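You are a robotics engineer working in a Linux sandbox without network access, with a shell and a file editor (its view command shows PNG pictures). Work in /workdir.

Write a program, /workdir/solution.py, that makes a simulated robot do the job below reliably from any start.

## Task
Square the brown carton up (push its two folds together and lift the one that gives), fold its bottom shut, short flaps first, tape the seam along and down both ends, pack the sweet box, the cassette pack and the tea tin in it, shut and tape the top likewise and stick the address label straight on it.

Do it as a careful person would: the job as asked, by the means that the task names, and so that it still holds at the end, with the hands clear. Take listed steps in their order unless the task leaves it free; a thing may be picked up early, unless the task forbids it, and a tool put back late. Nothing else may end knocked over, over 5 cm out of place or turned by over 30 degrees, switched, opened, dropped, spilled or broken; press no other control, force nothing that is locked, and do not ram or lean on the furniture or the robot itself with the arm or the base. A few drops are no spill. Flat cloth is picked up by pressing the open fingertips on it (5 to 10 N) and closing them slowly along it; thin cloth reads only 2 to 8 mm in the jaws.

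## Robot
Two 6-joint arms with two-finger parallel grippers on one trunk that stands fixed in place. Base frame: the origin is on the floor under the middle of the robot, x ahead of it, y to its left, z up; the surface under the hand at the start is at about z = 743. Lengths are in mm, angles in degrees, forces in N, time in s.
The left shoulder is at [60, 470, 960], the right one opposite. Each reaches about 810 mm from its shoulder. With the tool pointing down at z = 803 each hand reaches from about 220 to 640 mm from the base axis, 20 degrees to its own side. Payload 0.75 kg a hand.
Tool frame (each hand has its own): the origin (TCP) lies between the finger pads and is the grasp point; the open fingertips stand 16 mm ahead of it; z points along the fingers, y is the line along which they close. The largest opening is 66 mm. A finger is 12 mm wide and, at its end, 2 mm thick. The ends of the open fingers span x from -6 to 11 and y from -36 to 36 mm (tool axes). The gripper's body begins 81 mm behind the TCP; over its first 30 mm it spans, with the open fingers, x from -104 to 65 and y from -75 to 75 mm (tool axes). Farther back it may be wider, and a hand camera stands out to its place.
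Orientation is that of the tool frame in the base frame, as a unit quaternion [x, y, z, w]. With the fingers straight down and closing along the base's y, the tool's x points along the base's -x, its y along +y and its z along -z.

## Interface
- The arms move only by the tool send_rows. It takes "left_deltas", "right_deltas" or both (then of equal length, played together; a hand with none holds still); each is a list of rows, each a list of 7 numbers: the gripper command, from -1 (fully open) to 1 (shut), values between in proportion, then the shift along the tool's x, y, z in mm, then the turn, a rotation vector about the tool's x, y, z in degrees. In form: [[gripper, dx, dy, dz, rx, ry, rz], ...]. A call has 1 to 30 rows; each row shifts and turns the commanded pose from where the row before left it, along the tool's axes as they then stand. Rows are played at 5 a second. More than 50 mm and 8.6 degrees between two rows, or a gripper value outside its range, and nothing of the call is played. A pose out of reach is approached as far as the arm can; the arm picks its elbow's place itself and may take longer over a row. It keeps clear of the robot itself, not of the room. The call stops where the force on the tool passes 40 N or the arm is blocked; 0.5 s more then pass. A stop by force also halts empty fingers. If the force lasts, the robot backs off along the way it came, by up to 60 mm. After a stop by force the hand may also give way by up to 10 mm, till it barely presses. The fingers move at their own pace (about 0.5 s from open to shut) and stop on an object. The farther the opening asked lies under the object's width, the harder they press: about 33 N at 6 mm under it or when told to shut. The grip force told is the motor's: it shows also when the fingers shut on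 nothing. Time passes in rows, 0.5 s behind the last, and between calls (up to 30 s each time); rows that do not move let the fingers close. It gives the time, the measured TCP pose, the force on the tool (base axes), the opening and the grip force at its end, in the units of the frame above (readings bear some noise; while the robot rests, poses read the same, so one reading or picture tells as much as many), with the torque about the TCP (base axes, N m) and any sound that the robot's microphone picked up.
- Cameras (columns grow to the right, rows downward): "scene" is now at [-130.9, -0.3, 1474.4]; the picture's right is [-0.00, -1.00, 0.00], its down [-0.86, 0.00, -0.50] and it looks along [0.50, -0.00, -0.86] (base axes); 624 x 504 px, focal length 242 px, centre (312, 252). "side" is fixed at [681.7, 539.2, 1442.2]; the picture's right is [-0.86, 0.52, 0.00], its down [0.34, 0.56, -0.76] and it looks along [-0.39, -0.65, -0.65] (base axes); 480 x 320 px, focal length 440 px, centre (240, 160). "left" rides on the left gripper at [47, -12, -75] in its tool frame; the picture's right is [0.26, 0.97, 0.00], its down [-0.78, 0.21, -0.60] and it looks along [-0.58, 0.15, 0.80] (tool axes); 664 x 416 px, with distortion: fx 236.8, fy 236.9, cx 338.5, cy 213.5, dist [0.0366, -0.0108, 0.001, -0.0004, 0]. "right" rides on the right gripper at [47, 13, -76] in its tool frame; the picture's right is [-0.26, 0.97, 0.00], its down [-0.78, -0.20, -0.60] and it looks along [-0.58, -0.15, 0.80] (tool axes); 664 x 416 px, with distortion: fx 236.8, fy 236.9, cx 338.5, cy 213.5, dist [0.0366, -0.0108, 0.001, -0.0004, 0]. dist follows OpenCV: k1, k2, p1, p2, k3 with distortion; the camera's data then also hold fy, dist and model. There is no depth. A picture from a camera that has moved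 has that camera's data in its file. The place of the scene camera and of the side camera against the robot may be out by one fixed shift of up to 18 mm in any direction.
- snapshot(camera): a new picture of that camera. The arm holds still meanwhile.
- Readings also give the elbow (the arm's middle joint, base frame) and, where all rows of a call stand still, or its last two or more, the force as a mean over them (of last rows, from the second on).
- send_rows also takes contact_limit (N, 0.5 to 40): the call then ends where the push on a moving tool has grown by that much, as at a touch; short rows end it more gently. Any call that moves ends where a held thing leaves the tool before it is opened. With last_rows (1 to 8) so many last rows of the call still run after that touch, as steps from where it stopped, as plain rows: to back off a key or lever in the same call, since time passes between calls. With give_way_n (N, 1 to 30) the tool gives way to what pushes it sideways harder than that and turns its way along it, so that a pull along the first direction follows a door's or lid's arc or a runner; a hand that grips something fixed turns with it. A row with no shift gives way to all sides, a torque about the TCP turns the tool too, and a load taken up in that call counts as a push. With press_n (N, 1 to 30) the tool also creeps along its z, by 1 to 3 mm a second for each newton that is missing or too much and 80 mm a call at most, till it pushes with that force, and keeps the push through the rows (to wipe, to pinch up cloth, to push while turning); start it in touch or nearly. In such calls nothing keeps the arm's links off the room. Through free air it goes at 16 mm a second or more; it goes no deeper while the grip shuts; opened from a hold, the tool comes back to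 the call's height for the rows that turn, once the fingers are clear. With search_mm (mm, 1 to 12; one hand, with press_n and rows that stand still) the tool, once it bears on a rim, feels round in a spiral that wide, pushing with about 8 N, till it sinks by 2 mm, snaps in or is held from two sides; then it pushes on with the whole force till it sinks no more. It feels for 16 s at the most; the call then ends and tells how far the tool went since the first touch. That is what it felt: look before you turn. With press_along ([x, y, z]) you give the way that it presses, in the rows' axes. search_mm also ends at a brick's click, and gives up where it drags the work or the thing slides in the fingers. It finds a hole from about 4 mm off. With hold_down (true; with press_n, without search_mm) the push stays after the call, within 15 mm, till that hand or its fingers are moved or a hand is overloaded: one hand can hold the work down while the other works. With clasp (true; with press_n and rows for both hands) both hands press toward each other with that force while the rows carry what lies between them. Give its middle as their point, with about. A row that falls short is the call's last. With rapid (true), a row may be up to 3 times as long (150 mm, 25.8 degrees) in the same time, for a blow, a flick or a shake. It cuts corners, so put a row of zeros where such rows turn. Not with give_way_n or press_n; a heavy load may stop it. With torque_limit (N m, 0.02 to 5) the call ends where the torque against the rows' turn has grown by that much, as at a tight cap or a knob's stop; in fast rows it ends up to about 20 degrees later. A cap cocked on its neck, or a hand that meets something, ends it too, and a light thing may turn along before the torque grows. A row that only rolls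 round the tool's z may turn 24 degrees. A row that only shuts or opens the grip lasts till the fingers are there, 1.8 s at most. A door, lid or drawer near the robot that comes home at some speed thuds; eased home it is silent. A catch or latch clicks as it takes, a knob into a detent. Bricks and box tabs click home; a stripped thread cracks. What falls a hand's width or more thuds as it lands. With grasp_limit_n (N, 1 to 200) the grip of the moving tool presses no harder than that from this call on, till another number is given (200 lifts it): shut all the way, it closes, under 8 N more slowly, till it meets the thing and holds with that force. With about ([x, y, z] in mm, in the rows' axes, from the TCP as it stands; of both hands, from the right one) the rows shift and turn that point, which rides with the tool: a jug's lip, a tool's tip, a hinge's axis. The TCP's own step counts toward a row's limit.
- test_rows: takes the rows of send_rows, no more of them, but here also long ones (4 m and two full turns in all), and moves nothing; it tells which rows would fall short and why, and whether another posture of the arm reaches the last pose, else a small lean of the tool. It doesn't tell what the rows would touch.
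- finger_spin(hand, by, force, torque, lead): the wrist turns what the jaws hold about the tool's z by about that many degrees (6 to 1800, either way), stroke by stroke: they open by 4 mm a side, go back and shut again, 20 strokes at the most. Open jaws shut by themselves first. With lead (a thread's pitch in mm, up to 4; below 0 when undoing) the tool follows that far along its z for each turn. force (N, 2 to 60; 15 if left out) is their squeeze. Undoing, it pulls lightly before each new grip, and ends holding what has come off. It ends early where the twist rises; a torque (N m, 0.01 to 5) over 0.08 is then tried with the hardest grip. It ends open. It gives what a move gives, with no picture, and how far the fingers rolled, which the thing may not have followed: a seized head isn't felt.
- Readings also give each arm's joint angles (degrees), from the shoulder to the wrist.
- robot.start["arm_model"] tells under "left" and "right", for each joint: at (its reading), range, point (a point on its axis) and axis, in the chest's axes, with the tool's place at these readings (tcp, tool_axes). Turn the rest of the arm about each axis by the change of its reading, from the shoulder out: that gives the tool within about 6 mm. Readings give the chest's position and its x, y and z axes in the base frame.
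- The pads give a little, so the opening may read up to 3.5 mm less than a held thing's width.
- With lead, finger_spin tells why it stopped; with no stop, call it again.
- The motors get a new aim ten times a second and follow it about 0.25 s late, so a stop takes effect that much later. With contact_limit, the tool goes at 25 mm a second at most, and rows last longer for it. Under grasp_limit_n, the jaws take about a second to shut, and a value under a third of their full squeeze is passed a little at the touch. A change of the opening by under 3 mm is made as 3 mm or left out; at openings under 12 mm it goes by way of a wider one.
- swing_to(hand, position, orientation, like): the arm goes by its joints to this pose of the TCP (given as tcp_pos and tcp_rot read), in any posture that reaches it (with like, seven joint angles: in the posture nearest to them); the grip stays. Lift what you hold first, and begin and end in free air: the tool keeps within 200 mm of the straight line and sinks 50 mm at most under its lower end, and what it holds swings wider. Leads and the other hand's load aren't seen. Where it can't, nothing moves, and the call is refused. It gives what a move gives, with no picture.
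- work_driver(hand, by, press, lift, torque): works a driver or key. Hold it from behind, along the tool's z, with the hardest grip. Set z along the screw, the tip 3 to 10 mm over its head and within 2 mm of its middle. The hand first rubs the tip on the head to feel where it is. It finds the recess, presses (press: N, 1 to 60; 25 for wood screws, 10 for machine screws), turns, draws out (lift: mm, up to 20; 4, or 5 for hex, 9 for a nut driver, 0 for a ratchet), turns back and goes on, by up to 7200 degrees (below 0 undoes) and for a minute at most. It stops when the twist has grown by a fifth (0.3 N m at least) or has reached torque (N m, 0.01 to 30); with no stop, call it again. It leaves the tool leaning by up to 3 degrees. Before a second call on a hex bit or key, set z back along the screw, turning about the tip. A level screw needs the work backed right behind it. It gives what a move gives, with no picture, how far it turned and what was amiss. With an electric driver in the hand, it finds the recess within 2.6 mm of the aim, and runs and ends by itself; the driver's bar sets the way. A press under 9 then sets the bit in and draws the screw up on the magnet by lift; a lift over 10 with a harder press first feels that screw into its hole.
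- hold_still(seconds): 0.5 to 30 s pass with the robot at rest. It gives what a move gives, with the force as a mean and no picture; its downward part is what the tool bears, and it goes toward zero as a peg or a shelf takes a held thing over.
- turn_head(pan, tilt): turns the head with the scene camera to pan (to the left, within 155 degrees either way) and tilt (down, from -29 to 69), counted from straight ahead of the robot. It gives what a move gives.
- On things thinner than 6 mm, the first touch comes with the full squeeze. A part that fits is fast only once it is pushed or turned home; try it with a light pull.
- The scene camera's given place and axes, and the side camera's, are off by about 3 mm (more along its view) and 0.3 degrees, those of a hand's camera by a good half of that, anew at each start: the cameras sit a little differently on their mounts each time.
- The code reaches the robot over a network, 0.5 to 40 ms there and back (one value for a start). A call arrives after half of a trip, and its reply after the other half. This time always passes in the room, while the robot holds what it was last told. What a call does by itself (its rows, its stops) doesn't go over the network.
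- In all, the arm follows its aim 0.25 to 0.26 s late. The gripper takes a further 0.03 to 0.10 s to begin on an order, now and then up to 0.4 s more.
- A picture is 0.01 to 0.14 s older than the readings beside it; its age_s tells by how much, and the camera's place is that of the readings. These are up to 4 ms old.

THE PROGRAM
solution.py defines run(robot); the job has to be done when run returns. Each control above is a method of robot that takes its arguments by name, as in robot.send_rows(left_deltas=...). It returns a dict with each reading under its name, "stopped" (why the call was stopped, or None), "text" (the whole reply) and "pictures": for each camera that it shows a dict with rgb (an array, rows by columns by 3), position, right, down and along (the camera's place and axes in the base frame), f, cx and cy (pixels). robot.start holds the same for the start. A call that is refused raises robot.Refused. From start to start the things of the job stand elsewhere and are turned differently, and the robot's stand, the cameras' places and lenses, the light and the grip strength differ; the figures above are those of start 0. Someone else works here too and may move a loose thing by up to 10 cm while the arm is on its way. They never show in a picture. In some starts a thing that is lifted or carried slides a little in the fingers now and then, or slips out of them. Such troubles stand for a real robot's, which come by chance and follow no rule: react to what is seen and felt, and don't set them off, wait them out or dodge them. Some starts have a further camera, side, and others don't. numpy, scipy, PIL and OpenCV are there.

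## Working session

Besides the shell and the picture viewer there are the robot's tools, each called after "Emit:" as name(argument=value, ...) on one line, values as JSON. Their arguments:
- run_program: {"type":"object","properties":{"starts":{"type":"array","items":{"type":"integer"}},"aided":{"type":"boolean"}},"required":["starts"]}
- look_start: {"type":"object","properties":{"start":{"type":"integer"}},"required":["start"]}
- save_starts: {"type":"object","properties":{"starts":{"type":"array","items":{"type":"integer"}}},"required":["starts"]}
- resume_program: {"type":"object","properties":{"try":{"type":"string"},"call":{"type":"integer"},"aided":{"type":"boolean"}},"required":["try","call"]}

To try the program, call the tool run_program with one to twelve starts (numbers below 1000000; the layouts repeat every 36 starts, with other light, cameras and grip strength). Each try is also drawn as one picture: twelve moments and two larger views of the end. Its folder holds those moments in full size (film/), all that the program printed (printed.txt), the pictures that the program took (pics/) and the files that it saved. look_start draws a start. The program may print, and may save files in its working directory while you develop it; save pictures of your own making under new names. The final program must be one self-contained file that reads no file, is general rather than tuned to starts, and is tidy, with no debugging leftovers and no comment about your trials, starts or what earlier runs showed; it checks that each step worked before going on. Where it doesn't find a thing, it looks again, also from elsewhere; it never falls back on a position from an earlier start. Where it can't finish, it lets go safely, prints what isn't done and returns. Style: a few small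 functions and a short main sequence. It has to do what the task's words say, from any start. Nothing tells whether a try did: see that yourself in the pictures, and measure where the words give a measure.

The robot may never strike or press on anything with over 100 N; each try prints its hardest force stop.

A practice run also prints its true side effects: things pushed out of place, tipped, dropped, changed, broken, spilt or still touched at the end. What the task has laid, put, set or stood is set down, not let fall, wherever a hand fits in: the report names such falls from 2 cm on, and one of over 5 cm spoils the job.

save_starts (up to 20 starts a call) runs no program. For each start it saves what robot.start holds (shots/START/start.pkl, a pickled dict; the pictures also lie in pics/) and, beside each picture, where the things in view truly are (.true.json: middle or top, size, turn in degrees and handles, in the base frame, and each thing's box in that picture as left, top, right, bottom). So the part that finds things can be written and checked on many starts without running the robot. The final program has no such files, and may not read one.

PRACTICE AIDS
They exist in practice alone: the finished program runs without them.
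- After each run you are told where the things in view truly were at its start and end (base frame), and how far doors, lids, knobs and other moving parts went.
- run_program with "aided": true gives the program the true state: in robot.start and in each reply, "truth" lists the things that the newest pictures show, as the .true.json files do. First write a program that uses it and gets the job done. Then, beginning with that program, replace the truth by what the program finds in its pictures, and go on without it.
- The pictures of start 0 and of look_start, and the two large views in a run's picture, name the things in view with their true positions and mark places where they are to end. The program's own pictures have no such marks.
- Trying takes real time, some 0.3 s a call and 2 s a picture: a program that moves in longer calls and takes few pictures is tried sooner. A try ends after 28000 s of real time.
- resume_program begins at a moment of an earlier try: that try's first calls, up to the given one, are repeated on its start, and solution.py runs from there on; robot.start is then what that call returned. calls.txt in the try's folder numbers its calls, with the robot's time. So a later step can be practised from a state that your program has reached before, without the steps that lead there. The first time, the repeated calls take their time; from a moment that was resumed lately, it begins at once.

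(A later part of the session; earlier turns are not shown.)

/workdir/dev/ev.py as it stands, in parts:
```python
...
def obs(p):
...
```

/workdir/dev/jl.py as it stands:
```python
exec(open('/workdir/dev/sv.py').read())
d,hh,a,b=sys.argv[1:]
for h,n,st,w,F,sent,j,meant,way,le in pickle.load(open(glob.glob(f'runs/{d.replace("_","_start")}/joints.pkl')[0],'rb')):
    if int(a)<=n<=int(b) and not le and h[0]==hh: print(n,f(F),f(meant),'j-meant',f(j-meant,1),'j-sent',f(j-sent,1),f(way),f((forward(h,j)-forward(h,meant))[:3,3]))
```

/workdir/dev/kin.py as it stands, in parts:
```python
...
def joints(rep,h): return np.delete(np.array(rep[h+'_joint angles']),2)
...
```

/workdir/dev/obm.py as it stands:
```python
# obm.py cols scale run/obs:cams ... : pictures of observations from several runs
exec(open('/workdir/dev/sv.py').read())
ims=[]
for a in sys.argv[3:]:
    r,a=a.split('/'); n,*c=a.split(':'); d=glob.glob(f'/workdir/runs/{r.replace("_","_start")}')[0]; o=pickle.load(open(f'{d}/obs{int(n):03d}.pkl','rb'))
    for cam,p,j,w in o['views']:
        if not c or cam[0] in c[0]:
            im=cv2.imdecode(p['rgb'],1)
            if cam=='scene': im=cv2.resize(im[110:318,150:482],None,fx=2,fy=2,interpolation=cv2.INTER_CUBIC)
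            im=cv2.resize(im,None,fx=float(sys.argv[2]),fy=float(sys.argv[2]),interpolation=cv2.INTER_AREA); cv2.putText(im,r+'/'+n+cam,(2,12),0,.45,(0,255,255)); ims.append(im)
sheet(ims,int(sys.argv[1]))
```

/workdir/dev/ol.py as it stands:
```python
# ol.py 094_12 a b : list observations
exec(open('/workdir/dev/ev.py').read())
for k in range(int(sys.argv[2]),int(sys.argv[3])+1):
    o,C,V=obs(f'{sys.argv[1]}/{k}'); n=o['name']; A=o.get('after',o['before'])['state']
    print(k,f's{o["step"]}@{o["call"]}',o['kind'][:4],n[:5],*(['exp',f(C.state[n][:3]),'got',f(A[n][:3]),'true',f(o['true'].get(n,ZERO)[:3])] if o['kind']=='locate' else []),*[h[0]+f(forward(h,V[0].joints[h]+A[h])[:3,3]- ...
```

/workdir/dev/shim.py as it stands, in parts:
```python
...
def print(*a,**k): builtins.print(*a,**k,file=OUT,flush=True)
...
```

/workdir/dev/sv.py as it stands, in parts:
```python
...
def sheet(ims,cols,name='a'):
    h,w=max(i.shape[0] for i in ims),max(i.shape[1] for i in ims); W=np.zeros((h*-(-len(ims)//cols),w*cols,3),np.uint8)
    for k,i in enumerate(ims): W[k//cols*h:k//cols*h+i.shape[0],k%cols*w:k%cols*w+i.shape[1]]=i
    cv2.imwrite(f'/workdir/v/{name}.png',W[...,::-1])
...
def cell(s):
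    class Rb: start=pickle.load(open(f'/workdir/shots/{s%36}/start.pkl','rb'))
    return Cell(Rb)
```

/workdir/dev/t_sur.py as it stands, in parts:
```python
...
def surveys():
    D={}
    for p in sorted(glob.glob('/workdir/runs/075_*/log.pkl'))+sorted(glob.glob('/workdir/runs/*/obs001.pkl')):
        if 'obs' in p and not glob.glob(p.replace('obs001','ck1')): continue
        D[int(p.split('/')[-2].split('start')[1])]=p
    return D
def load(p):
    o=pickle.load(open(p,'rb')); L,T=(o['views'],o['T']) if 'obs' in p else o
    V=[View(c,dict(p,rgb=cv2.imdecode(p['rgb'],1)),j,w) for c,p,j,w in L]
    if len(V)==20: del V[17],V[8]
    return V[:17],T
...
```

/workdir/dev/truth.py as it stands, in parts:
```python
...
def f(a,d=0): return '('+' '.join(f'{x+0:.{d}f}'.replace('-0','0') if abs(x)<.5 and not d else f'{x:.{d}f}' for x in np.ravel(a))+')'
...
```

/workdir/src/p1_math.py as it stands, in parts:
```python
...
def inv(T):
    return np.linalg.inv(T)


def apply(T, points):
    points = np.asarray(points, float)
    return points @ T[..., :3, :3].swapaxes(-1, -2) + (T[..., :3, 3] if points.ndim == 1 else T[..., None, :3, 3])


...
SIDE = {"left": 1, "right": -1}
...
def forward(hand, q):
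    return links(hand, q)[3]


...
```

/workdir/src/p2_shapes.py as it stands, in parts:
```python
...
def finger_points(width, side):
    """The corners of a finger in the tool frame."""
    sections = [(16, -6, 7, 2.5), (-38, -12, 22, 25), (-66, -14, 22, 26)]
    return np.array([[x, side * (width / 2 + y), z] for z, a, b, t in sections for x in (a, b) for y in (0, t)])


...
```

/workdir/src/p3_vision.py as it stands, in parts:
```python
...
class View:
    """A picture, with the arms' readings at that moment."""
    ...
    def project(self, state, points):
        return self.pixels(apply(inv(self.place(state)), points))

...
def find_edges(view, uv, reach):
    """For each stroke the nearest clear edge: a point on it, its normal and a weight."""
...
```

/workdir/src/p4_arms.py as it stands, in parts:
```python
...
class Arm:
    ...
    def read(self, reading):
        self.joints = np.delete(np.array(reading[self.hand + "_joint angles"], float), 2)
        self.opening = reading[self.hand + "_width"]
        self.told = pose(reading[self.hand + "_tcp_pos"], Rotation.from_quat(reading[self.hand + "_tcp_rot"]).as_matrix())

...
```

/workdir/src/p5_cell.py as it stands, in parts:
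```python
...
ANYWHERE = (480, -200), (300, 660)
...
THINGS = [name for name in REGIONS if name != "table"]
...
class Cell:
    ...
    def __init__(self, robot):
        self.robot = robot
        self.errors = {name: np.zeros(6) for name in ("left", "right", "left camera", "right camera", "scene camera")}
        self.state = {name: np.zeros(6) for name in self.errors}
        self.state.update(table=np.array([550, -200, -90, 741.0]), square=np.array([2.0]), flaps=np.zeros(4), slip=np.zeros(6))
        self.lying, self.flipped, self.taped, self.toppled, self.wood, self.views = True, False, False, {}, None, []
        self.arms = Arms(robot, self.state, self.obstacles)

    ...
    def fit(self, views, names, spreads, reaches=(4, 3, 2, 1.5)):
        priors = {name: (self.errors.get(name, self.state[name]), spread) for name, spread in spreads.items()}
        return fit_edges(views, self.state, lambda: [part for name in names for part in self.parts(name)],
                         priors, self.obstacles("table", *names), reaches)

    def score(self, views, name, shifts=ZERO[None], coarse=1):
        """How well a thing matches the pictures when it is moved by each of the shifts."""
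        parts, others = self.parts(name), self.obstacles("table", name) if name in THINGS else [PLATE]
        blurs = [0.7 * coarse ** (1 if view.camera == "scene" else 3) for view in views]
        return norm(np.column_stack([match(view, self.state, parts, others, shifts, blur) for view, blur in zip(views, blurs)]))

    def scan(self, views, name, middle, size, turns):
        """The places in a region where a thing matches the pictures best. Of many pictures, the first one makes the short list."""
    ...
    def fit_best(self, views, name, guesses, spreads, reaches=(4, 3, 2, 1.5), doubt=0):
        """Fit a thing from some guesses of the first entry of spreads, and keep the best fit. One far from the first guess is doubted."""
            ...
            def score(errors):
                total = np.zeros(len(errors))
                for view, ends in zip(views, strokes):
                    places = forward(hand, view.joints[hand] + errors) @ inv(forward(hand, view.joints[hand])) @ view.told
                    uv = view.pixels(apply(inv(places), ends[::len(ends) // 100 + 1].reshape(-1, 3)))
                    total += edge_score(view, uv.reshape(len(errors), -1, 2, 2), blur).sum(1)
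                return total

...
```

View /workdir/v/a.png

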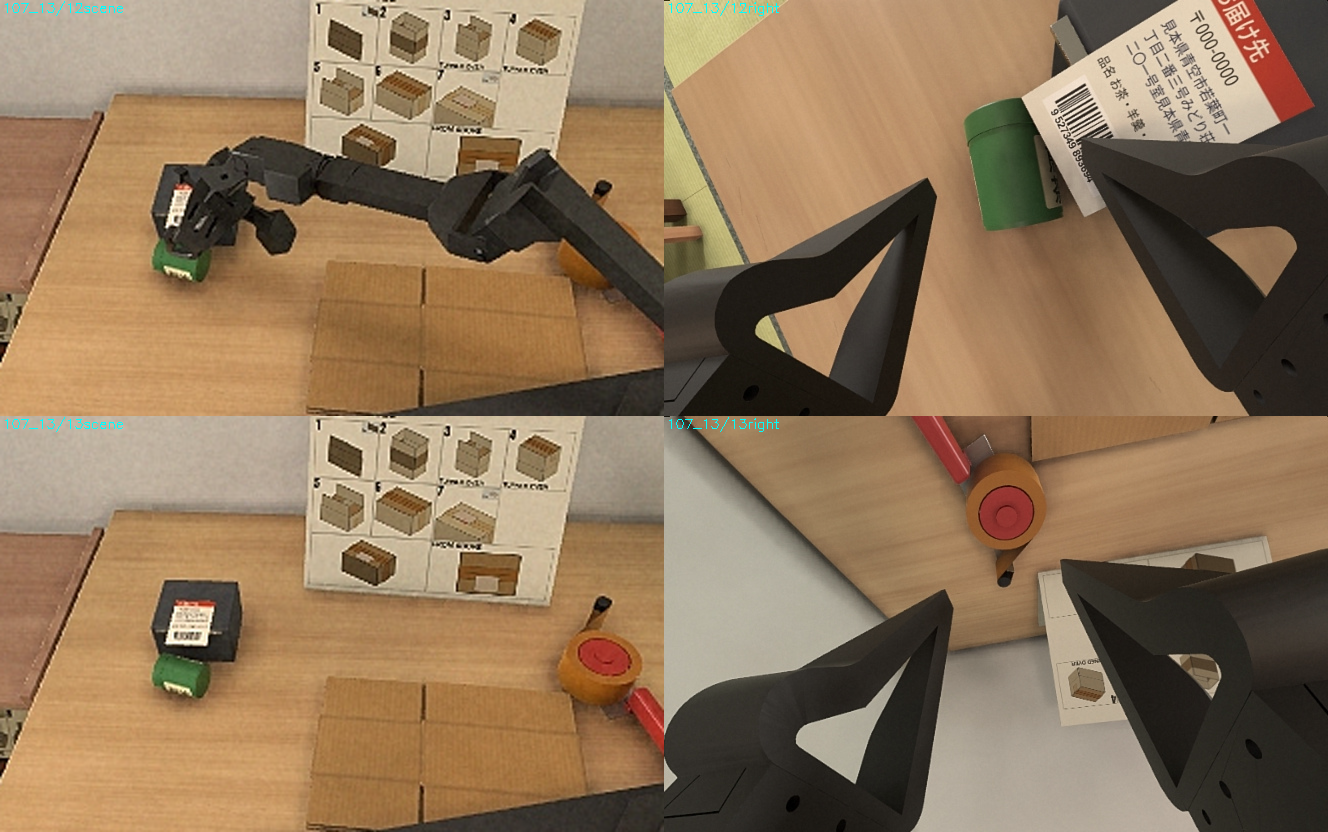

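```bash
cd /workdir; export OMP_NUM_THREADS=1; timeout 200 python3 dev/ol.py 107_14 2 10; timeout 200 python3 dev/ol.py 107_40 2 19; timeout 100 python3 dev/jl.py 107_40 r 104 145; timeout 100 python3 dev/obm.py 2 1 107_14/5 107_14/6 107_14/7
```

```text
2 s1@56 loca casse exp (430 84 9) got (429 82 9) true (429 81 9) l(431 84 126)
3 s1@62 held casse l(56 -86 222)
4 s1@67 loca casse exp (55 -85 -30) got (54 -83 -30) true (54 -84 -30) l(53 -84 229)
5 s2@72 loca sweet exp (374 -11 11) got (375 -9 11) true (373 -13 10) r(372 -14 103)
6 s2@85 seek sweet r(303 -512 322)
7 s2@90 loca tea t exp (347 240 0) got (347 239 0) true (347 237 0) l(350 241 125)
8 s2@97 held tea t l(53 79 222)
9 s2@102 loca tea t exp (55 80 150) got (56 81 150) true (56 79 150) l(57 78 234)
IndexError list index out of range [('ir/dev/ol.py', 4), ('<string>', 4)]
2 s1@58 loca casse exp (495 165 93) got (495 159 93) true (489 169 93) l(494 165 128)
3 s1@64 held casse l(58 -85 197)
4 s1@69 loca casse exp (55 -85 -30) got (51 -85 -29) true (50 -82 -29) l(51 -85 204)
5 s2@74 loca tea t exp (350 103 0) got (350 100 0) true (345 106 0) l(351 105 118)
6 s2@81 held tea t l(54 83 198)
7 s2@86 loca tea t exp (55 80 150) got (55 80 150) true (53 84 150) l(57 78 213)
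8 s3@92 loca sweet exp (440 -122 167) got (441 -114 168) true (436 -117 168) r(437 -119 102)
9 s3@99 held sweet r(-50 -0 173)
10 s3@104 loca sweet exp (-50 0 30) got (-72 -1 39) true (-66 -3 31) r(-49 5 184)
11 s7@108 loca carto exp (431 -284 -89) got (431 -285 -90) true (428 -281 -89) r(398 -275 66)
12 s7@115 loca carto exp (355 -130 -89) got (412 -253 -90) true (418 -255 -90) l(300 512 299) r(330 -116 71)
13 s7@118 loca carto exp (412 -253 -90) got (422 -257 -90) true (418 -255 -90) r(378 -245 66)
14 s7@125 loca carto exp (355 -130 -90) got (413 -231 -91) true (409 -229 -90) l(300 512 300) r(336 -121 71)
15 s7@128 loca carto exp (413 -231 -91) got (413 -232 -90) true (409 -229 -90) r(382 -225 69)
16 s7@135 loca carto exp (355 -130 -91) got (410 -225 -91) true (406 -222 -90) l(300 512 300) r(321 -124 70)
17 s7@138 loca carto exp (410 -225 -91) got (409 -227 -91) true (406 -222 -90) r(375 -221 69)
18 s7@145 loca carto exp (355 -130 -91) got (397 -210 -89) true (400 -209 -90) l(300 512 300) r(324 -124 72)
19 s8@153 loca carto exp (397 -210 -89) got (402 -213 -90) true (400 -209 -90) l(393 -75 75) r(406 -458 83)
105 (0) (104 26 76 -3 79 70) j-meant (0.2 0.5 -0.7 -0.2 0.2 0.1) j-sent (0.0 2.8 0.2 -0.0 -0.0 0.2) (1 -1 -1 -1 1 -1) (-1 2 -0)
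106 (0) (26 19 113 11 46 -77) j-meant (0.1 0.4 -0.1 -0.1 0.0 0.4) j-sent (0.3 2.3 -0.4 -0.3 0.2 0.5) (-1 -1 1 1 -1 -1) (-1 0 -2)
109 (0) (26 23 114 12 41 -78) j-meant (0.0 -0.3 0.3 -0.4 0.1 0.4) j-sent (0.2 -0.1 0.0 -0.5 0.3 0.6) (-1 1 1 1 -1 -1) (-1 -1 1)
110 (6) (26 25 114 13 39 -79) j-meant (0.0 0.5 0.7 -0.0 -0.4 -0.3) j-sent (0.2 -0.1 0.2 -0.2 -0.2 0.0) (-1 1 1 1 -1 -1) (-5 -2 -6)
111 (6) (50 30 105 8 39 -51) j-meant (0.0 1.1 -0.0 0.0 0.2 -0.0) j-sent (-0.1 0.4 0.4 0.2 -0.1 -0.1) (1 1 -1 -1 1 1) (-3 -3 -8)
112 (0) (50 24 104 7 46 -49) j-meant (0.1 0.7 -0.5 0.4 -0.1 -0.5) j-sent (0.0 2.9 0.3 0.4 -0.3 -0.6) (1 -1 -1 -1 1 1) (-0 3 -3)
116 (0) (32 19 113 10 45 -70) j-meant (0.2 -0.0 0.8 -0.1 -0.7 -0.0) j-sent (0.4 1.9 0.6 -0.3 -0.5 0.3) (-1 -1 1 1 -1 -1) (-3 -1 -3)
119 (0) (30 24 113 12 41 -73) j-meant (-0.1 -0.0 0.3 -0.2 0.1 0.3) j-sent (0.1 0.1 0.2 -0.5 0.2 0.5) (-1 1 1 1 -1 -1) (-1 -2 -1)
120 (6) (30 26 113 12 39 -74) j-meant (-0.1 0.6 0.4 0.0 -0.3 -0.0) j-sent (0.1 -0.1 0.1 -0.2 -0.2 0.3) (-1 1 1 1 -1 -1) (-3 -3 -6)
121 (6) (49 30 104 9 40 -52) j-meant (-0.1 0.9 0.0 0.4 0.2 -0.5) j-sent (-0.2 0.2 0.7 0.5 -0.1 -0.5) (1 1 -1 -1 1 1) (-2 -3 -7)
122 (0) (49 24 103 7 47 -50) j-meant (0.1 0.3 -0.3 0.0 -0.0 -0.3) j-sent (0.0 2.5 0.7 0.0 -0.4 -0.3) (1 -1 -1 -1 1 1) (0 1 -1)
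126 (0) (34 19 112 10 45 -67) j-meant (0.1 0.5 -0.6 0.2 0.0 -0.3) j-sent (0.3 2.5 -0.6 -0.1 0.1 0.0) (-1 -1 1 1 -1 -1) (2 2 -1)
129 (0) (34 23 113 11 40 -69) j-meant (0.0 -0.1 0.1 -0.3 -0.3 0.4) j-sent (0.2 0.2 -0.0 -0.5 -0.2 0.6) (-1 1 1 1 -1 -1) (1 -0 0)
130 (6) (34 25 113 12 38 -70) j-meant (-0.2 0.8 0.2 0.3 0.0 -0.7) j-sent (0.1 0.1 -0.2 0.1 0.0 -0.4) (-1 1 1 1 -1 -1) (-3 -3 -6)
131 (6) (51 28 107 9 38 -50) j-meant (-0.0 1.0 -0.0 -0.1 0.3 -0.4) j-sent (-0.1 0.4 0.5 0.0 -0.1 -0.5) (1 1 -1 -1 1 1) (-2 -3 -7)
132 (0) (51 22 106 7 45 -49) j-meant (0.1 0.4 -0.1 0.4 -0.2 -0.5) j-sent (0.0 2.6 0.8 0.4 -0.6 -0.6) (1 -1 -1 -1 1 1) (-1 1 -2)
136 (0) (35 19 112 10 45 -66) j-meant (0.1 0.1 0.2 -0.2 -0.1 -0.1) j-sent (0.4 2.2 0.1 -0.5 -0.4 0.3) (-1 -1 1 1 1 -1) (-2 -1 -2)
139 (0) (35 23 113 11 40 -68) j-meant (-0.0 -0.2 0.1 0.2 0.2 -0.2) j-sent (0.2 0.1 0.0 -0.2 0.2 0.2) (-1 1 1 1 -1 -1) (-1 -0 1)
140 (6) (35 25 113 12 38 -69) j-meant (-0.0 0.8 0.2 0.2 0.0 -0.2) j-sent (0.2 0.1 -0.1 0.0 0.1 0.1) (-1 1 1 1 -1 -1) (-3 -2 -6)
141 (6) (50 28 108 9 38 -50) j-meant (0.0 1.1 -0.2 -0.2 0.2 0.1) j-sent (-0.0 0.4 0.4 -0.2 -0.2 0.0) (1 1 -1 -1 1 1) (-2 -2 -7)
142 (0) (50 22 107 7 45 -48) j-meant (0.1 0.6 -0.4 0.1 -0.1 -0.3) j-sent (0.1 2.8 0.5 0.1 -0.5 -0.4) (1 -1 -1 -1 1 1) (0 2 -2)
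```

View /workdir/v/a.png

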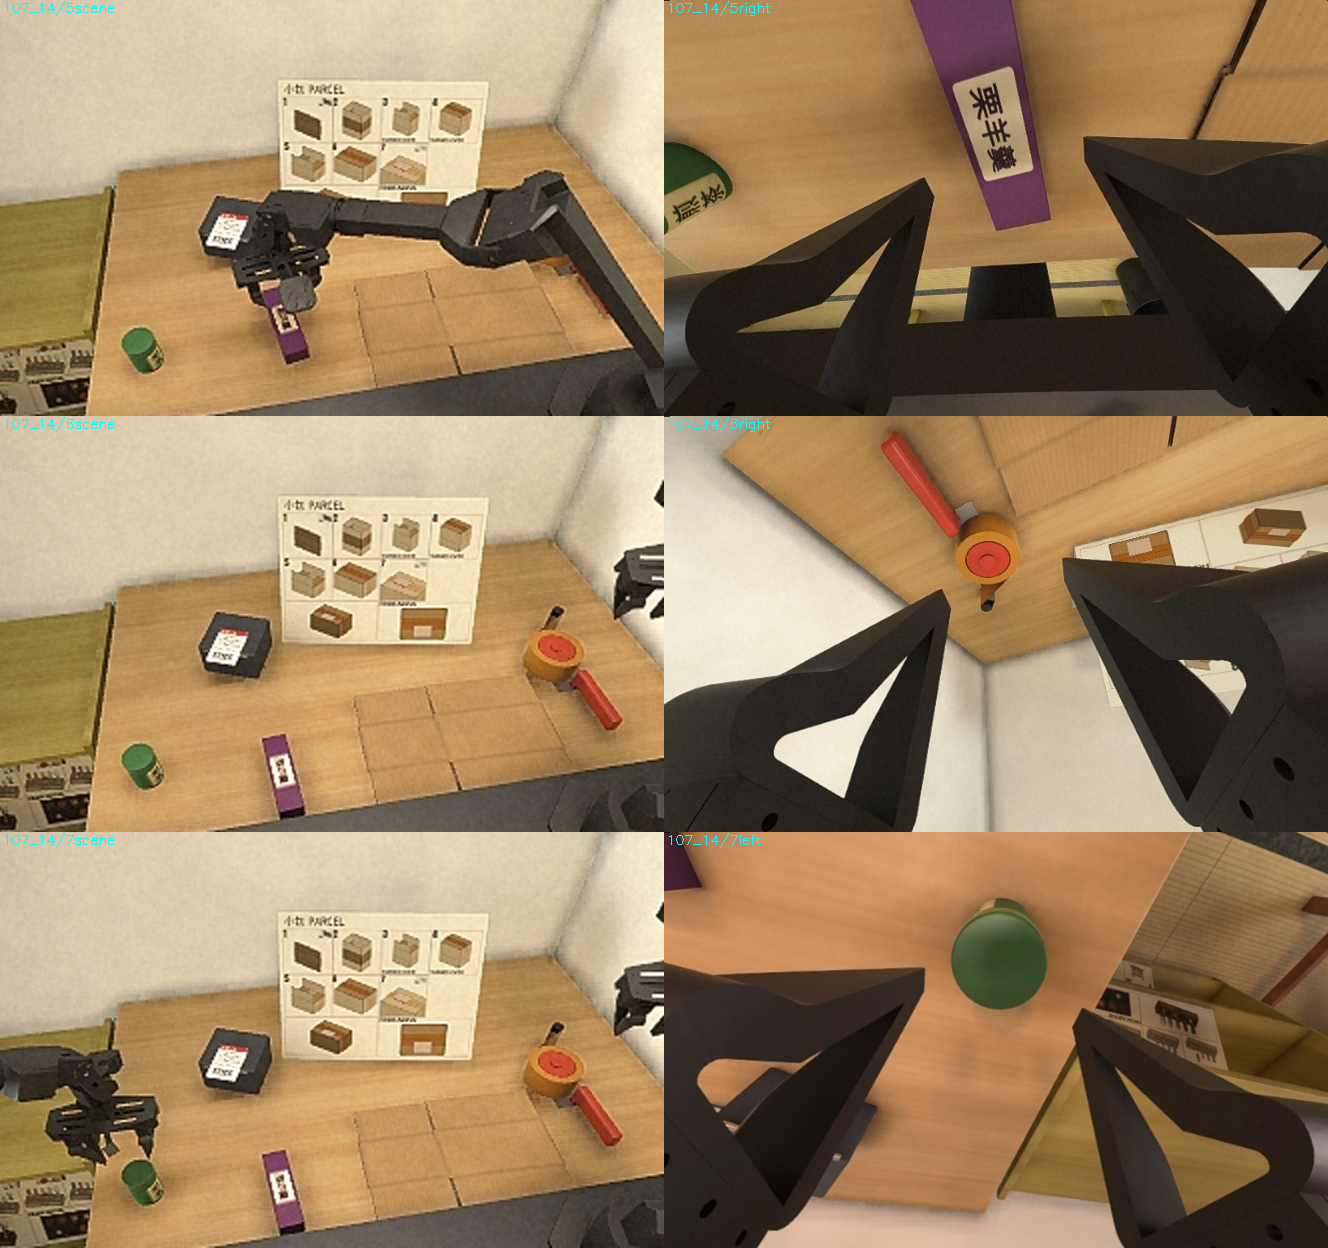

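```bash
cd /workdir; export OMP_NUM_THREADS=1; grep -h -o " dz \S*" runs/107_*/out.txt | tr '\n' ' '; ls -d runs/107_* | tr '\n' ' '; cat dev/t_sur.py dev/sv.py; cat > /tmp/a.py <<'E'
exec(open('/workdir/dev/ev.py').read())
o,C,V=obs('107_14/6'); n='sweet box'
for p in ((297,-1,6,0),(190,-6,3,0)):
    C.state[n]=np.array(p,float); print(p,[C.score([v],n) for v in V],[C.score([v],n,coarse=2) for v in V]); print(C.fit_best(V,n,[C.state[n]],{n:(20,20,8,0)}),C.state[n])
C.state[n]=np.zeros(4); print(C.scan(V,n,*ANYWHERE,range(0,180,15)), C.state['table'])
E
timeout 300 python3 /tmp/a.py
```

```text
 dz (0.2)  dz (0.0)  dz (-1.1)  dz (-0.3)  dz (2.2)  dz (2.1)  dz (4.0)  dz (1.5)  dz (-0.4)  dz (-0.6)  dz (0.8)  dz (0.9) runs/107_start13 runs/107_start14 runs/107_start18 runs/107_start2 runs/107_start22 runs/107_start23 runs/107_start40 runs/107_start45 runs/107_start48 runs/107_start51 runs/107_start57 runs/107_start6 # t_sur.py [starts] : survey on saved pictures (latest run of each start)
exec(open('/workdir/dev/ev.py').read())
def surveys():
    D={}
    for p in sorted(glob.glob('/workdir/runs/075_*/log.pkl'))+sorted(glob.glob('/workdir/runs/*/obs001.pkl')):
        if 'obs' in p and not glob.glob(p.replace('obs001','ck1')): continue
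        D[int(p.split('/')[-2].split('start')[1])]=p
    return D
def load(p):
    o=pickle.load(open(p,'rb')); L,T=(o['views'],o['T']) if 'obs' in p else o
    V=[View(c,dict(p,rgb=cv2.imdecode(p['rgb'],1)),j,w) for c,p,j,w in L]
    if len(V)==20: del V[17],V[8]
    return V[:17],T
if __name__=='__main__' and 't_sur' in sys.argv[0]:
    D=surveys(); K=sorted(D); a=sys.argv[1:]
    for s in K[int(a[0][1])::2] if a[0][0]=='h' else map(int,a):
        V,T=load(D[s]); C=cell(s); S=C.state; t0=time.time(); m=C.calibrate(V)
        E={n:err(C,T,n) for n in THINGS}
        print(s,f'met {m:.2f} dz {S["table"][3]-T["sweet box"]["foot_top_z"][0]:.0f}',f([C.score(V,n)[0] for n in THINGS],1),*[n[:4]+f(e) for n,e in E.items() if np.abs(e).max()>4.5],round(time.time()-t0),flush=True)
import sys; sys.excepthook=lambda t,e,b:print(t.__name__,e,[(x.filename[-12:],x.lineno) for x in __import__("traceback").extract_tb(b,99)][-4:])
import sys,pickle,glob,time
for f in sorted(glob.glob('/workdir/src/p[1-9]*.py')): exec(compile(open(f).read(),f,'exec'))
np.set_printoptions(precision=1,suppress=True,linewidth=200)
def load(s):
    L,T=pickle.load(open(sorted(glob.glob(f'/workdir/runs/07[5-9]_start{s}/log.pkl'))[-1],'rb'))
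    return [View(c,dict(p,rgb=cv2.imdecode(p['rgb'],1)),j,w) for c,p,j,w in L],T
def show(view,state,parts,sc=1,crop=None,others=()):
    im=cv2.resize(view.rgb,None,fx=sc,fy=sc,interpolation=cv2.INTER_CUBIC)
    uv=view.project(state,stroke_ends(parts,*seen_strokes(view,state,parts,others)))
    for a,b in (uv+.5)*sc-.5: cv2.line(im,tuple(((a*.7+b*.3)*16).astype(int).tolist()),tuple(((a*.3+b*.7)*16).astype(int).tolist()),(0,255,0),1,cv2.LINE_AA,4)
    return im if crop is None else im[int(crop[1]*sc):int(crop[3]*sc),int(crop[0]*sc):int(crop[2]*sc)]
def sheet(ims,cols,name='a'):
    h,w=max(i.shape[0] for i in ims),max(i.shape[1] for i in ims); W=np.zeros((h*-(-len(ims)//cols),w*cols,3),np.uint8)
    for k,i in enumerate(ims): W[k//cols*h:k//cols*h+i.shape[0],k%cols*w:k%cols*w+i.shape[1]]=i
    cv2.imwrite(f'/workdir/v/{name}.png',W[...,::-1])
TN={'tape gun':'red tape gun','feeder':'label feeder','carton':'brown carton'}
def tru(T,n):
    t=T.get(TN.get(n,n))
    if t is None: return np.full(3,np.nan)
    return np.array([*(np.array(t['centre']))[:2],t['yaw']])
def err(C,T,n): e=C.state[n][:3]-tru(T,n); e[2]=wrap(e[2],180 if n in GOODS else 360)*(n!='tea tin'); return e
def f(a,d=0): return '('+' '.join(f'{x:.{d}f}' for x in np.ravel(a))+')'
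def cell(s):
    class Rb: start=pickle.load(open(f'/workdir/shots/{s%36}/start.pkl','rb'))
    return Cell(Rb)
(297, -1, 6, 0) [array([0.5]), array([0.])] [array([0.4]), array([0.])]
0.4772591886228717 [296.6   1.8   5.8   0. ]
(190, -6, 3, 0) [array([0.5]), array([0.])] [array([0.4]), array([0.])]
0.4545624945798421 [190.3  -7.6   4.4   0. ]
[array([189., -17.,  15.,   0.]), array([183.,  -5.,   0.,   0.]), array([189., -35.,  30.,   0.]), array([183.,  25., 150.,   0.])] [ 573.1 -238.9  -89.2  731. ]
```

```bash
cd /workdir; export OMP_NUM_THREADS=1; cat > /tmp/a.py <<'E'
exec(open('/workdir/dev/t_sur.py').read())
D=surveys()
for s in map(int,sys.argv[1:]):
    V,T=load(D[s]); o=pickle.load(open(D[s],'rb')); C=cell(s); b=copy.deepcopy(o['after']); C.state.update(b.pop('state')); C.wood=b['wood']; S=C.state
    def rep(t,met):
        print(s,t,'dz',f(S['table'][3]-T['sweet box']['foot_top_z'][0],1),'met',f(met*100)); print('   ',*[k[0]+k[-3:]+f(S[k],1) for k in C.errors]); print('   ',*[n[:4]+f(err(C,T,n)) for n in THINGS])
    P={n:(20,20,5*(n!='tea tin'),0) for n in THINGS}; P.update({"table": (0, 0, 0, 10), "scene camera": [9] * 3 + [0.3] * 3})
    for h in SIDE: P.update({h: (1.5, 0.7, 0.7, 3, 3, 3), h + " camera": [2] * 3 + [0.2] * 3})
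    rep('again',C.fit(V,[*THINGS,'plate'],P,(3,2,2)))
    for n in THINGS: S[n][:3]-=err(C,T,n)
    S['table'][3]=T['sweet box']['foot_top_z'][0]
    rep('truth',C.fit(V,[*THINGS,'plate'],{k:v for k,v in P.items() if k in C.errors},(8,5,3,2,2)))
    rep('free',C.fit(V,[*THINGS,'plate'],P,(3,2,2,2)))
E
(timeout 500 python3 /tmp/a.py 40 14 > /tmp/o1 &  timeout 500 python3 /tmp/a.py 22 13 > /tmp/o2; wait); cat /tmp/o1 /tmp/o2
```

```text
40 again dz (4.2) met (80 66 75 62 68 68 60 71 73 46 72 53 58 43 71 85 70)
    left(0.2 -0.3 -0.2 1.8 -2.4 4.9) rght(-0.9 0.3 -0.2 2.1 -1.9 2.4) lera(-2.4 1.6 -3.0 0.0 0.3 0.2) rera(-1.1 7.8 -8.4 0.5 -0.0 0.0) sera(-2.8 -13.7 -0.8 0.1 -0.7 -0.0)
    swee(4 -5 -1) cass(6 -5 -0) tea (5 -3 0) tape(-0 -6 -1) feed(4 -8 -1) cart(3 -3 -1) leaf(3 -11 -1)
40 truth dz (0.0) met (90 23 39 58 57 53 71 46 68 56 75 61 57 51 31 54 79)
    left(0.0 -0.2 0.3 2.0 -2.4 5.2) rght(-0.6 -0.5 0.4 1.8 -2.0 2.7) lera(-4.0 4.7 -3.0 -0.0 0.2 0.2) rera(-0.9 0.2 -2.3 0.0 0.1 0.1) sera(2.6 -5.5 -0.6 0.1 -0.2 -0.1)
    swee(0 0 0) cass(0 0 0) tea (0 0 0) tape(0 0 0) feed(0 0 0) cart(0 0 0) leaf(0 0 0)
40 free dz (0.5) met (88 20 40 69 66 53 71 65 71 65 79 62 63 54 38 50 74)
    left(-0.0 -0.1 0.2 2.1 -2.4 4.8) rght(-0.5 -0.3 0.3 1.9 -1.9 2.7) lera(-2.2 5.1 -3.0 -0.0 0.2 0.1) rera(-1.5 -0.0 -2.6 -0.0 0.1 0.1) sera(2.4 -6.6 -1.5 0.1 -0.3 0.0)
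    swee(2 0 -1) cass(0 -0 1) tea (2 0 0) tape(1 1 0) feed(0 -0 -0) cart(-0 1 -0) leaf(-0 -1 0)
14 again dz (0.0) met (94 20 64 72 74 80 73 82 76 54 83 66 81 79 81 75 71)
    left(0.4 0.4 -0.5 -1.5 0.4 0.3) rght(-0.5 0.0 0.2 2.0 -1.1 -5.0) lera(-0.2 0.7 -0.6 -0.1 0.0 0.0) rera(-1.0 1.9 1.1 0.4 -0.1 -0.1) sera(3.7 8.7 -0.3 0.3 -0.2 0.3)
    swee(1 2 1) cass(1 2 0) tea (0 3 -0) tape(4 3 -0) feed(2 3 0) cart(4 6 -0) leaf(-1 1 -0)
14 truth dz (0.0) met (93 20 60 64 70 64 61 72 68 26 83 66 61 69 81 77 68)
    left(0.6 0.3 -0.4 -1.5 0.4 0.4) rght(-0.5 0.1 0.2 2.0 -1.0 -5.1) lera(0.4 -0.1 1.2 -0.0 -0.1 -0.0) rera(0.8 2.3 0.6 0.3 -0.2 -0.2) sera(3.3 9.6 -1.6 0.1 -0.2 0.1)
    swee(0 0 0) cass(0 0 0) tea (0 0 -0) tape(0 0 0) feed(0 0 0) cart(0 0 0) leaf(0 0 0)
14 free dz (-0.5) met (88 20 49 73 76 86 73 80 72 42 83 63 69 79 83 84 74)
    left(0.4 0.4 -0.4 -1.5 0.5 0.3) rght(-0.4 -0.2 0.3 2.0 -1.1 -5.0) lera(-0.3 0.5 -0.9 -0.2 0.0 0.0) rera(-0.9 1.0 2.5 0.3 -0.1 -0.1) sera(4.1 8.7 0.4 0.3 -0.1 0.3)
    swee(1 3 1) cass(1 3 0) tea (-0 3 -0) tape(3 3 -1) feed(2 3 0) cart(-1 3 0) leaf(-1 2 -0)
22 again dz (1.6) met (79 59 70 55 55 48 67 84 64 53 36 61 65 78 36 57 58)
    left(-0.1 0.2 0.4 -0.1 -2.0 0.2) rght(-0.4 -0.5 0.1 2.9 -2.2 3.0) lera(3.0 2.7 -7.5 0.2 -0.1 -0.1) rera(0.8 1.9 1.2 0.3 -0.1 -0.0) sera(6.9 -7.5 -7.1 -0.1 -0.2 0.3)
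    swee(4 4 0) cass(3 6 1) tea (4 7 0) tape(11 6 0) feed(4 6 0) cart(4 5 -0) leaf(8 8 1)
22 truth dz (0.0) met (93 73 73 56 71 55 67 82 68 12 37 55 60 68 40 59 52)
    left(0.4 0.1 0.5 -0.2 -2.1 0.5) rght(-0.5 -0.4 0.5 3.0 -2.2 3.1) lera(1.2 0.5 -3.3 0.2 -0.1 -0.1) rera(3.4 2.5 0.6 0.1 -0.2 -0.2) sera(-0.5 -10.3 -6.7 0.1 -0.2 -0.1)
    swee(0 0 0) cass(0 0 0) tea (0 0 0) tape(0 0 0) feed(0 0 0) cart(0 0 0) leaf(0 0 0)
22 free dz (-1.3) met (91 52 76 57 60 56 64 87 66 26 38 59 59 79 36 59 49)
    left(0.3 0.4 0.4 -0.1 -2.1 0.2) rght(-0.5 -0.2 0.3 3.0 -2.1 3.0) lera(1.4 1.5 -6.2 0.2 -0.0 -0.1) rera(2.8 2.0 -0.3 0.0 -0.2 -0.2) sera(0.5 -12.6 -2.1 0.2 0.1 -0.0)
    swee(2 1 0) cass(2 2 0) tea (1 2 0) tape(1 -1 0) feed(2 2 0) cart(1 2 0) leaf(0 0 -1)
13 again dz (0.2) met (89 0 54 61 80 67 68 68 50 89 79 58 70 80 88 71 68)
    left(1.8 0.5 -0.4 -4.4 -0.6 5.1) rght(0.7 0.0 -0.1 -2.5 0.3 1.2) lera(-1.7 -1.2 2.7 0.2 -0.0 -0.0) rera(-1.5 0.5 0.8 0.3 0.1 0.1) sera(-10.0 -2.8 1.8 0.3 -0.1 -0.0)
    swee(0 -1 0) cass(1 -1 0) tea (0 -0 -0) tape(1 -2 0) feed(1 -1 -0) cart(2 -1 0) leaf(-2 -3 -1)
13 truth dz (0.0) met (87 0 54 60 76 57 67 71 46 42 71 58 67 73 88 65 57)
    left(1.8 0.4 -0.2 -4.4 -0.6 5.2) rght(0.8 -0.1 0.1 -2.5 0.3 1.2) lera(-2.1 -1.0 3.1 0.2 -0.0 -0.0) rera(-1.4 -0.4 2.1 0.3 0.1 0.1) sera(-10.2 1.1 -1.9 0.1 -0.3 -0.0)
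    swee(0 0 0) cass(0 0 0) tea (0 0 -0) tape(0 0 0) feed(0 0 0) cart(0 0 0) leaf(0 0 0)
13 free dz (0.1) met (90 0 49 65 83 68 71 69 50 87 81 59 70 81 88 72 66)
    left(1.8 0.5 -0.3 -4.4 -0.6 5.1) rght(0.7 0.0 -0.0 -2.5 0.3 1.2) lera(-1.3 -1.3 3.0 0.2 -0.1 -0.1) rera(-1.5 0.5 0.9 0.3 0.1 0.1) sera(-9.9 -2.1 1.1 0.3 -0.2 -0.0)
    swee(0 -1 0) cass(1 -1 0) tea (0 -0 -0) tape(1 -2 0) feed(1 -1 0) cart(2 -1 0) leaf(-2 -2 -1)
```

```bash
cd /workdir; export OMP_NUM_THREADS=1; cat > /tmp/a.py <<'E'
exec(open('/workdir/dev/t_sur.py').read())
D=surveys(); ims=[]; print(sorted(D))
for s in (40,13):
    V,T=load(D[s]); C=cell(s); S=C.state
    for h in SIDE:
        v=[v for v in V if v.camera==h][4]; im=np.clip((v.rgb/255.)**.5*255,0,255).astype(np.uint8); sc=2; im=cv2.resize(im,None,fx=sc,fy=sc,interpolation=cv2.INTER_CUBIC)
        for side in (1,-1):
            for p in v.project(S,apply(forward(h,v.joints[h]),finger_points(v.widths[h],side))): cv2.circle(im,tuple(((p+.5)*sc).astype(int).tolist()),2,(0,255,0),-1)
        ims.append(im[200:832,250:1150]); print(s,h,v.widths[h],f(apply(inv(forward(h,v.joints[h])),v.told[:3,3]),1))
sheet(ims,2)
E
timeout 500 python3 /tmp/a.py
```

```text
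[0, 1, 2, 3, 4, 5, 6, 7, 8, 9, 10, 11, 12, 13, 14, 15, 16, 17, 18, 19, 20, 21, 22, 23, 24, 27, 29, 31, 33, 40, 45, 48, 51, 57]
40 left 65.9 (46.8 -12.4 -76.7)
40 right 65.9 (47.2 12.6 -76.2)
13 left 65.9 (46.5 -12.6 -76.7)
13 right 65.9 (47.4 12.5 -76.7)
```

View /workdir/v/a.png

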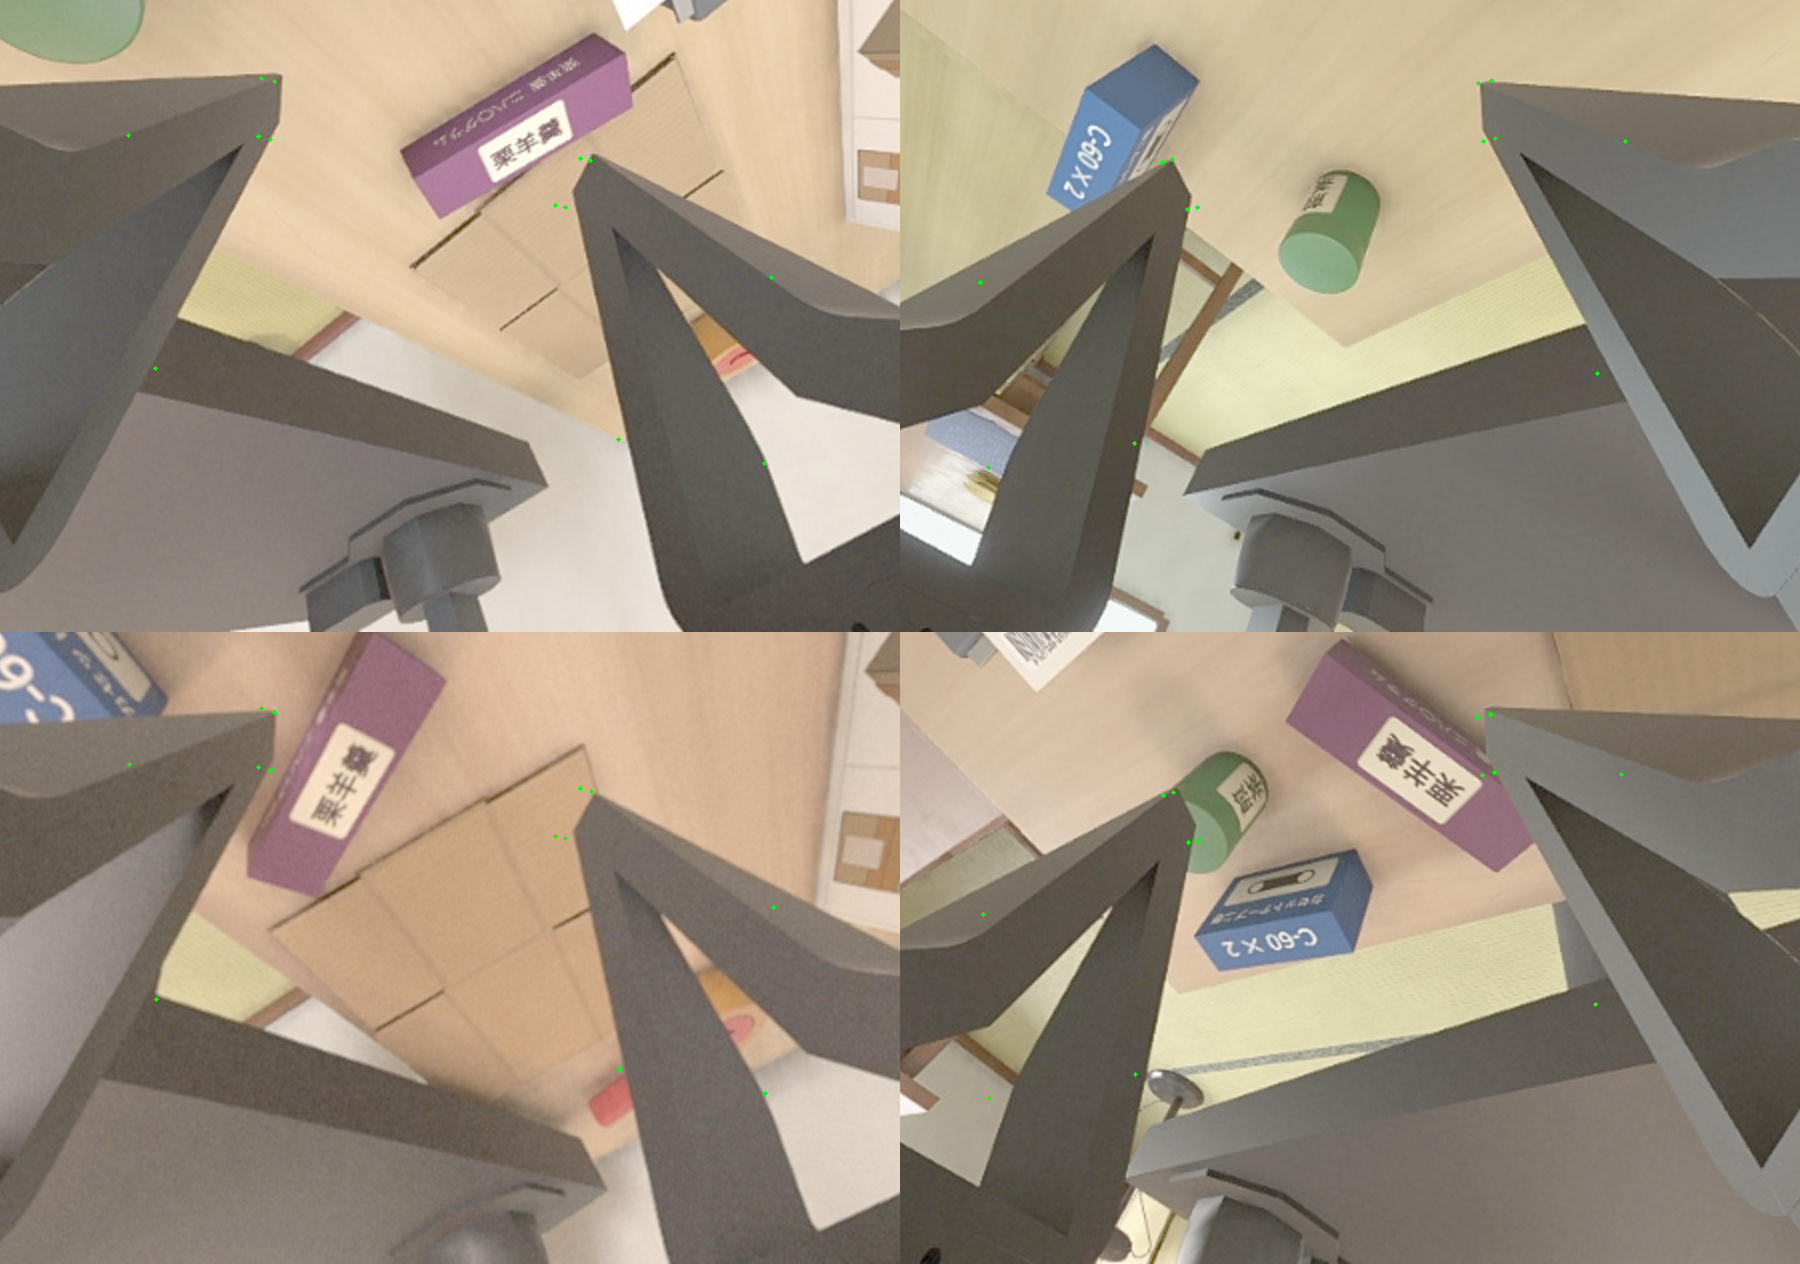

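```bash
cd /workdir; export OMP_NUM_THREADS=1; cat > /tmp/a.py <<'E'
exec(open('/workdir/dev/t_sur.py').read())
from scipy.optimize import least_squares
D=surveys(); W=[]
for s in sorted(D):
    V,T=load(D[s])
    for h in SIDE:
        vs=[v for v in V if v.camera==h]; v=vs[-1]; W.append((s,h,View(h,dict(v.picture,rgb=np.mean([v.rgb for v in vs],0)),v.joints,v.widths)))
C=cell(0); S=C.state
print(np.std([apply(inv(forward(h,v.joints[h])),v.told[:3,3])*[1,SIDE[h],1] for s,h,v in W],0),np.std([v.widths[h] for s,h,v in W]),{round(v.picture['f']) for s,h,v in W})
def edges(p):
    E=np.array([[[p[0],p[1],13],[p[2],p[3],-15]],[[p[4],p[5],13],[p[6],p[7],-40]]]); return np.vstack([E,E*(1,-1,1)])
def strokes(p): return np.concatenate([np.stack([c[:-1],c[1:]],1) for c in [np.linspace(a,b,6) for a,b in edges(p)]])
p=np.array([8.5,37,16,48.5,-4,34,-11,34.]); p0=p.copy(); cam=np.zeros((len(W),3))
def proj(i,p,c):
    s,h,v=W[i]; S[h+' camera']=np.r_[c,0,0,0]; return v.project(S,apply(forward(h,v.joints[h]),strokes(p)))
for reach in (10,6,3,2):
    F=[find_edges(W[i][2],proj(i,p,cam[i]),reach) for i in range(len(W))]
    r=lambda i,p,c:((proj(i,p,c).mean(1)-F[i][0])*F[i][1]).sum(1)*F[i][2]
    for it in range(3):
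        p=least_squares(lambda p:np.r_[np.concatenate([r(i,p,cam[i]) for i in range(len(W))]),(p-p0)*.3],p,loss='soft_l1').x
        for i in range(len(W)): cam[i]=least_squares(lambda c:np.r_[r(i,p,c),c*.5],cam[i],loss='soft_l1').x
        if it<2: cam[::2]-=cam[::2].mean(0); cam[1::2]-=cam[1::2].mean(0)
    print(reach,f(p,1),f([np.abs(r(i,p,cam[i])).mean() for i in range(0,len(W),6)],2),cam[::2].mean(0),cam[1::2].mean(0),cam.std(0))
for (s,h,v),c in zip(W,cam):
    if s in(13,14,22,40): print(s,h,c)
print(f(np.mean([r(i,p,cam[i]) for i in range(0,len(W),2)],0),1),f(np.mean([r(i,p,cam[i]) for i in range(1,len(W),2)],0),1))
E
timeout 500 python3 /tmp/a.py
```

```text
[0.4 0.2 0.2] 0.07487012977268902 {237}
10 (8.7 35.9 14.5 47.9 -1.4 32.7 -18.1 37.0) (1.02 0.29 0.13 0.17 0.20 0.21 0.20 0.11 1.20 0.22 0.17 0.51) [-0.1 -0.2  0.3] [-0.1  0.2 -0.3] [1.  1.1 2. ]
6 (8.9 35.7 14.6 47.5 -0.8 32.5 -19.5 37.6) (0.15 0.07 0.10 0.12 0.18 0.28 0.19 0.15 0.09 0.11 0.10 0.26) [-0.1 -0.3  0.4] [-0.1  0.3 -0.4] [1.  1.1 2.1]
3 (8.9 35.7 14.6 47.5 -0.8 32.5 -19.5 37.6) (0.16 0.06 0.11 0.11 0.18 0.25 0.22 0.13 0.10 0.12 0.10 0.26) [-0.1 -0.3  0.4] [-0.1  0.3 -0.4] [1.  1.1 2.1]
2 (8.9 35.7 14.6 47.5 -0.8 32.5 -19.5 37.6) (0.16 0.07 0.11 0.11 0.19 0.25 0.20 0.13 0.11 0.12 0.10 0.26) [-0.1 -0.3  0.4] [-0.1  0.3 -0.4] [1.  1.1 2.1]
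13 left [-1.1 -1.2  2. ]
13 right [-1.   0.6 -1.5]
14 left [-0.4  0.6  0.6]
14 right [-1.  -0.1  1.4]
22 left [ 0.1 -1.5 -3.1]
22 right [-0.1  0.2  1.7]
40 left [-1.9  0.1 -0.5]
40 right [ 0.  -0.7 -1.6]
(0.0 -0.1 -0.1 -0.1 -0.1 0.0 0.0 0.0 -0.0 -0.0 -0.0 -0.0 -0.0 -0.1 -0.1 0.0 0.0 0.0 0.0 -0.0) (-0.0 -0.0 -0.0 -0.0 -0.0 0.0 0.0 0.0 0.0 -0.0 -0.0 0.0 -0.0 -0.1 -0.0 0.0 0.0 -0.0 -0.0 -0.0)
```

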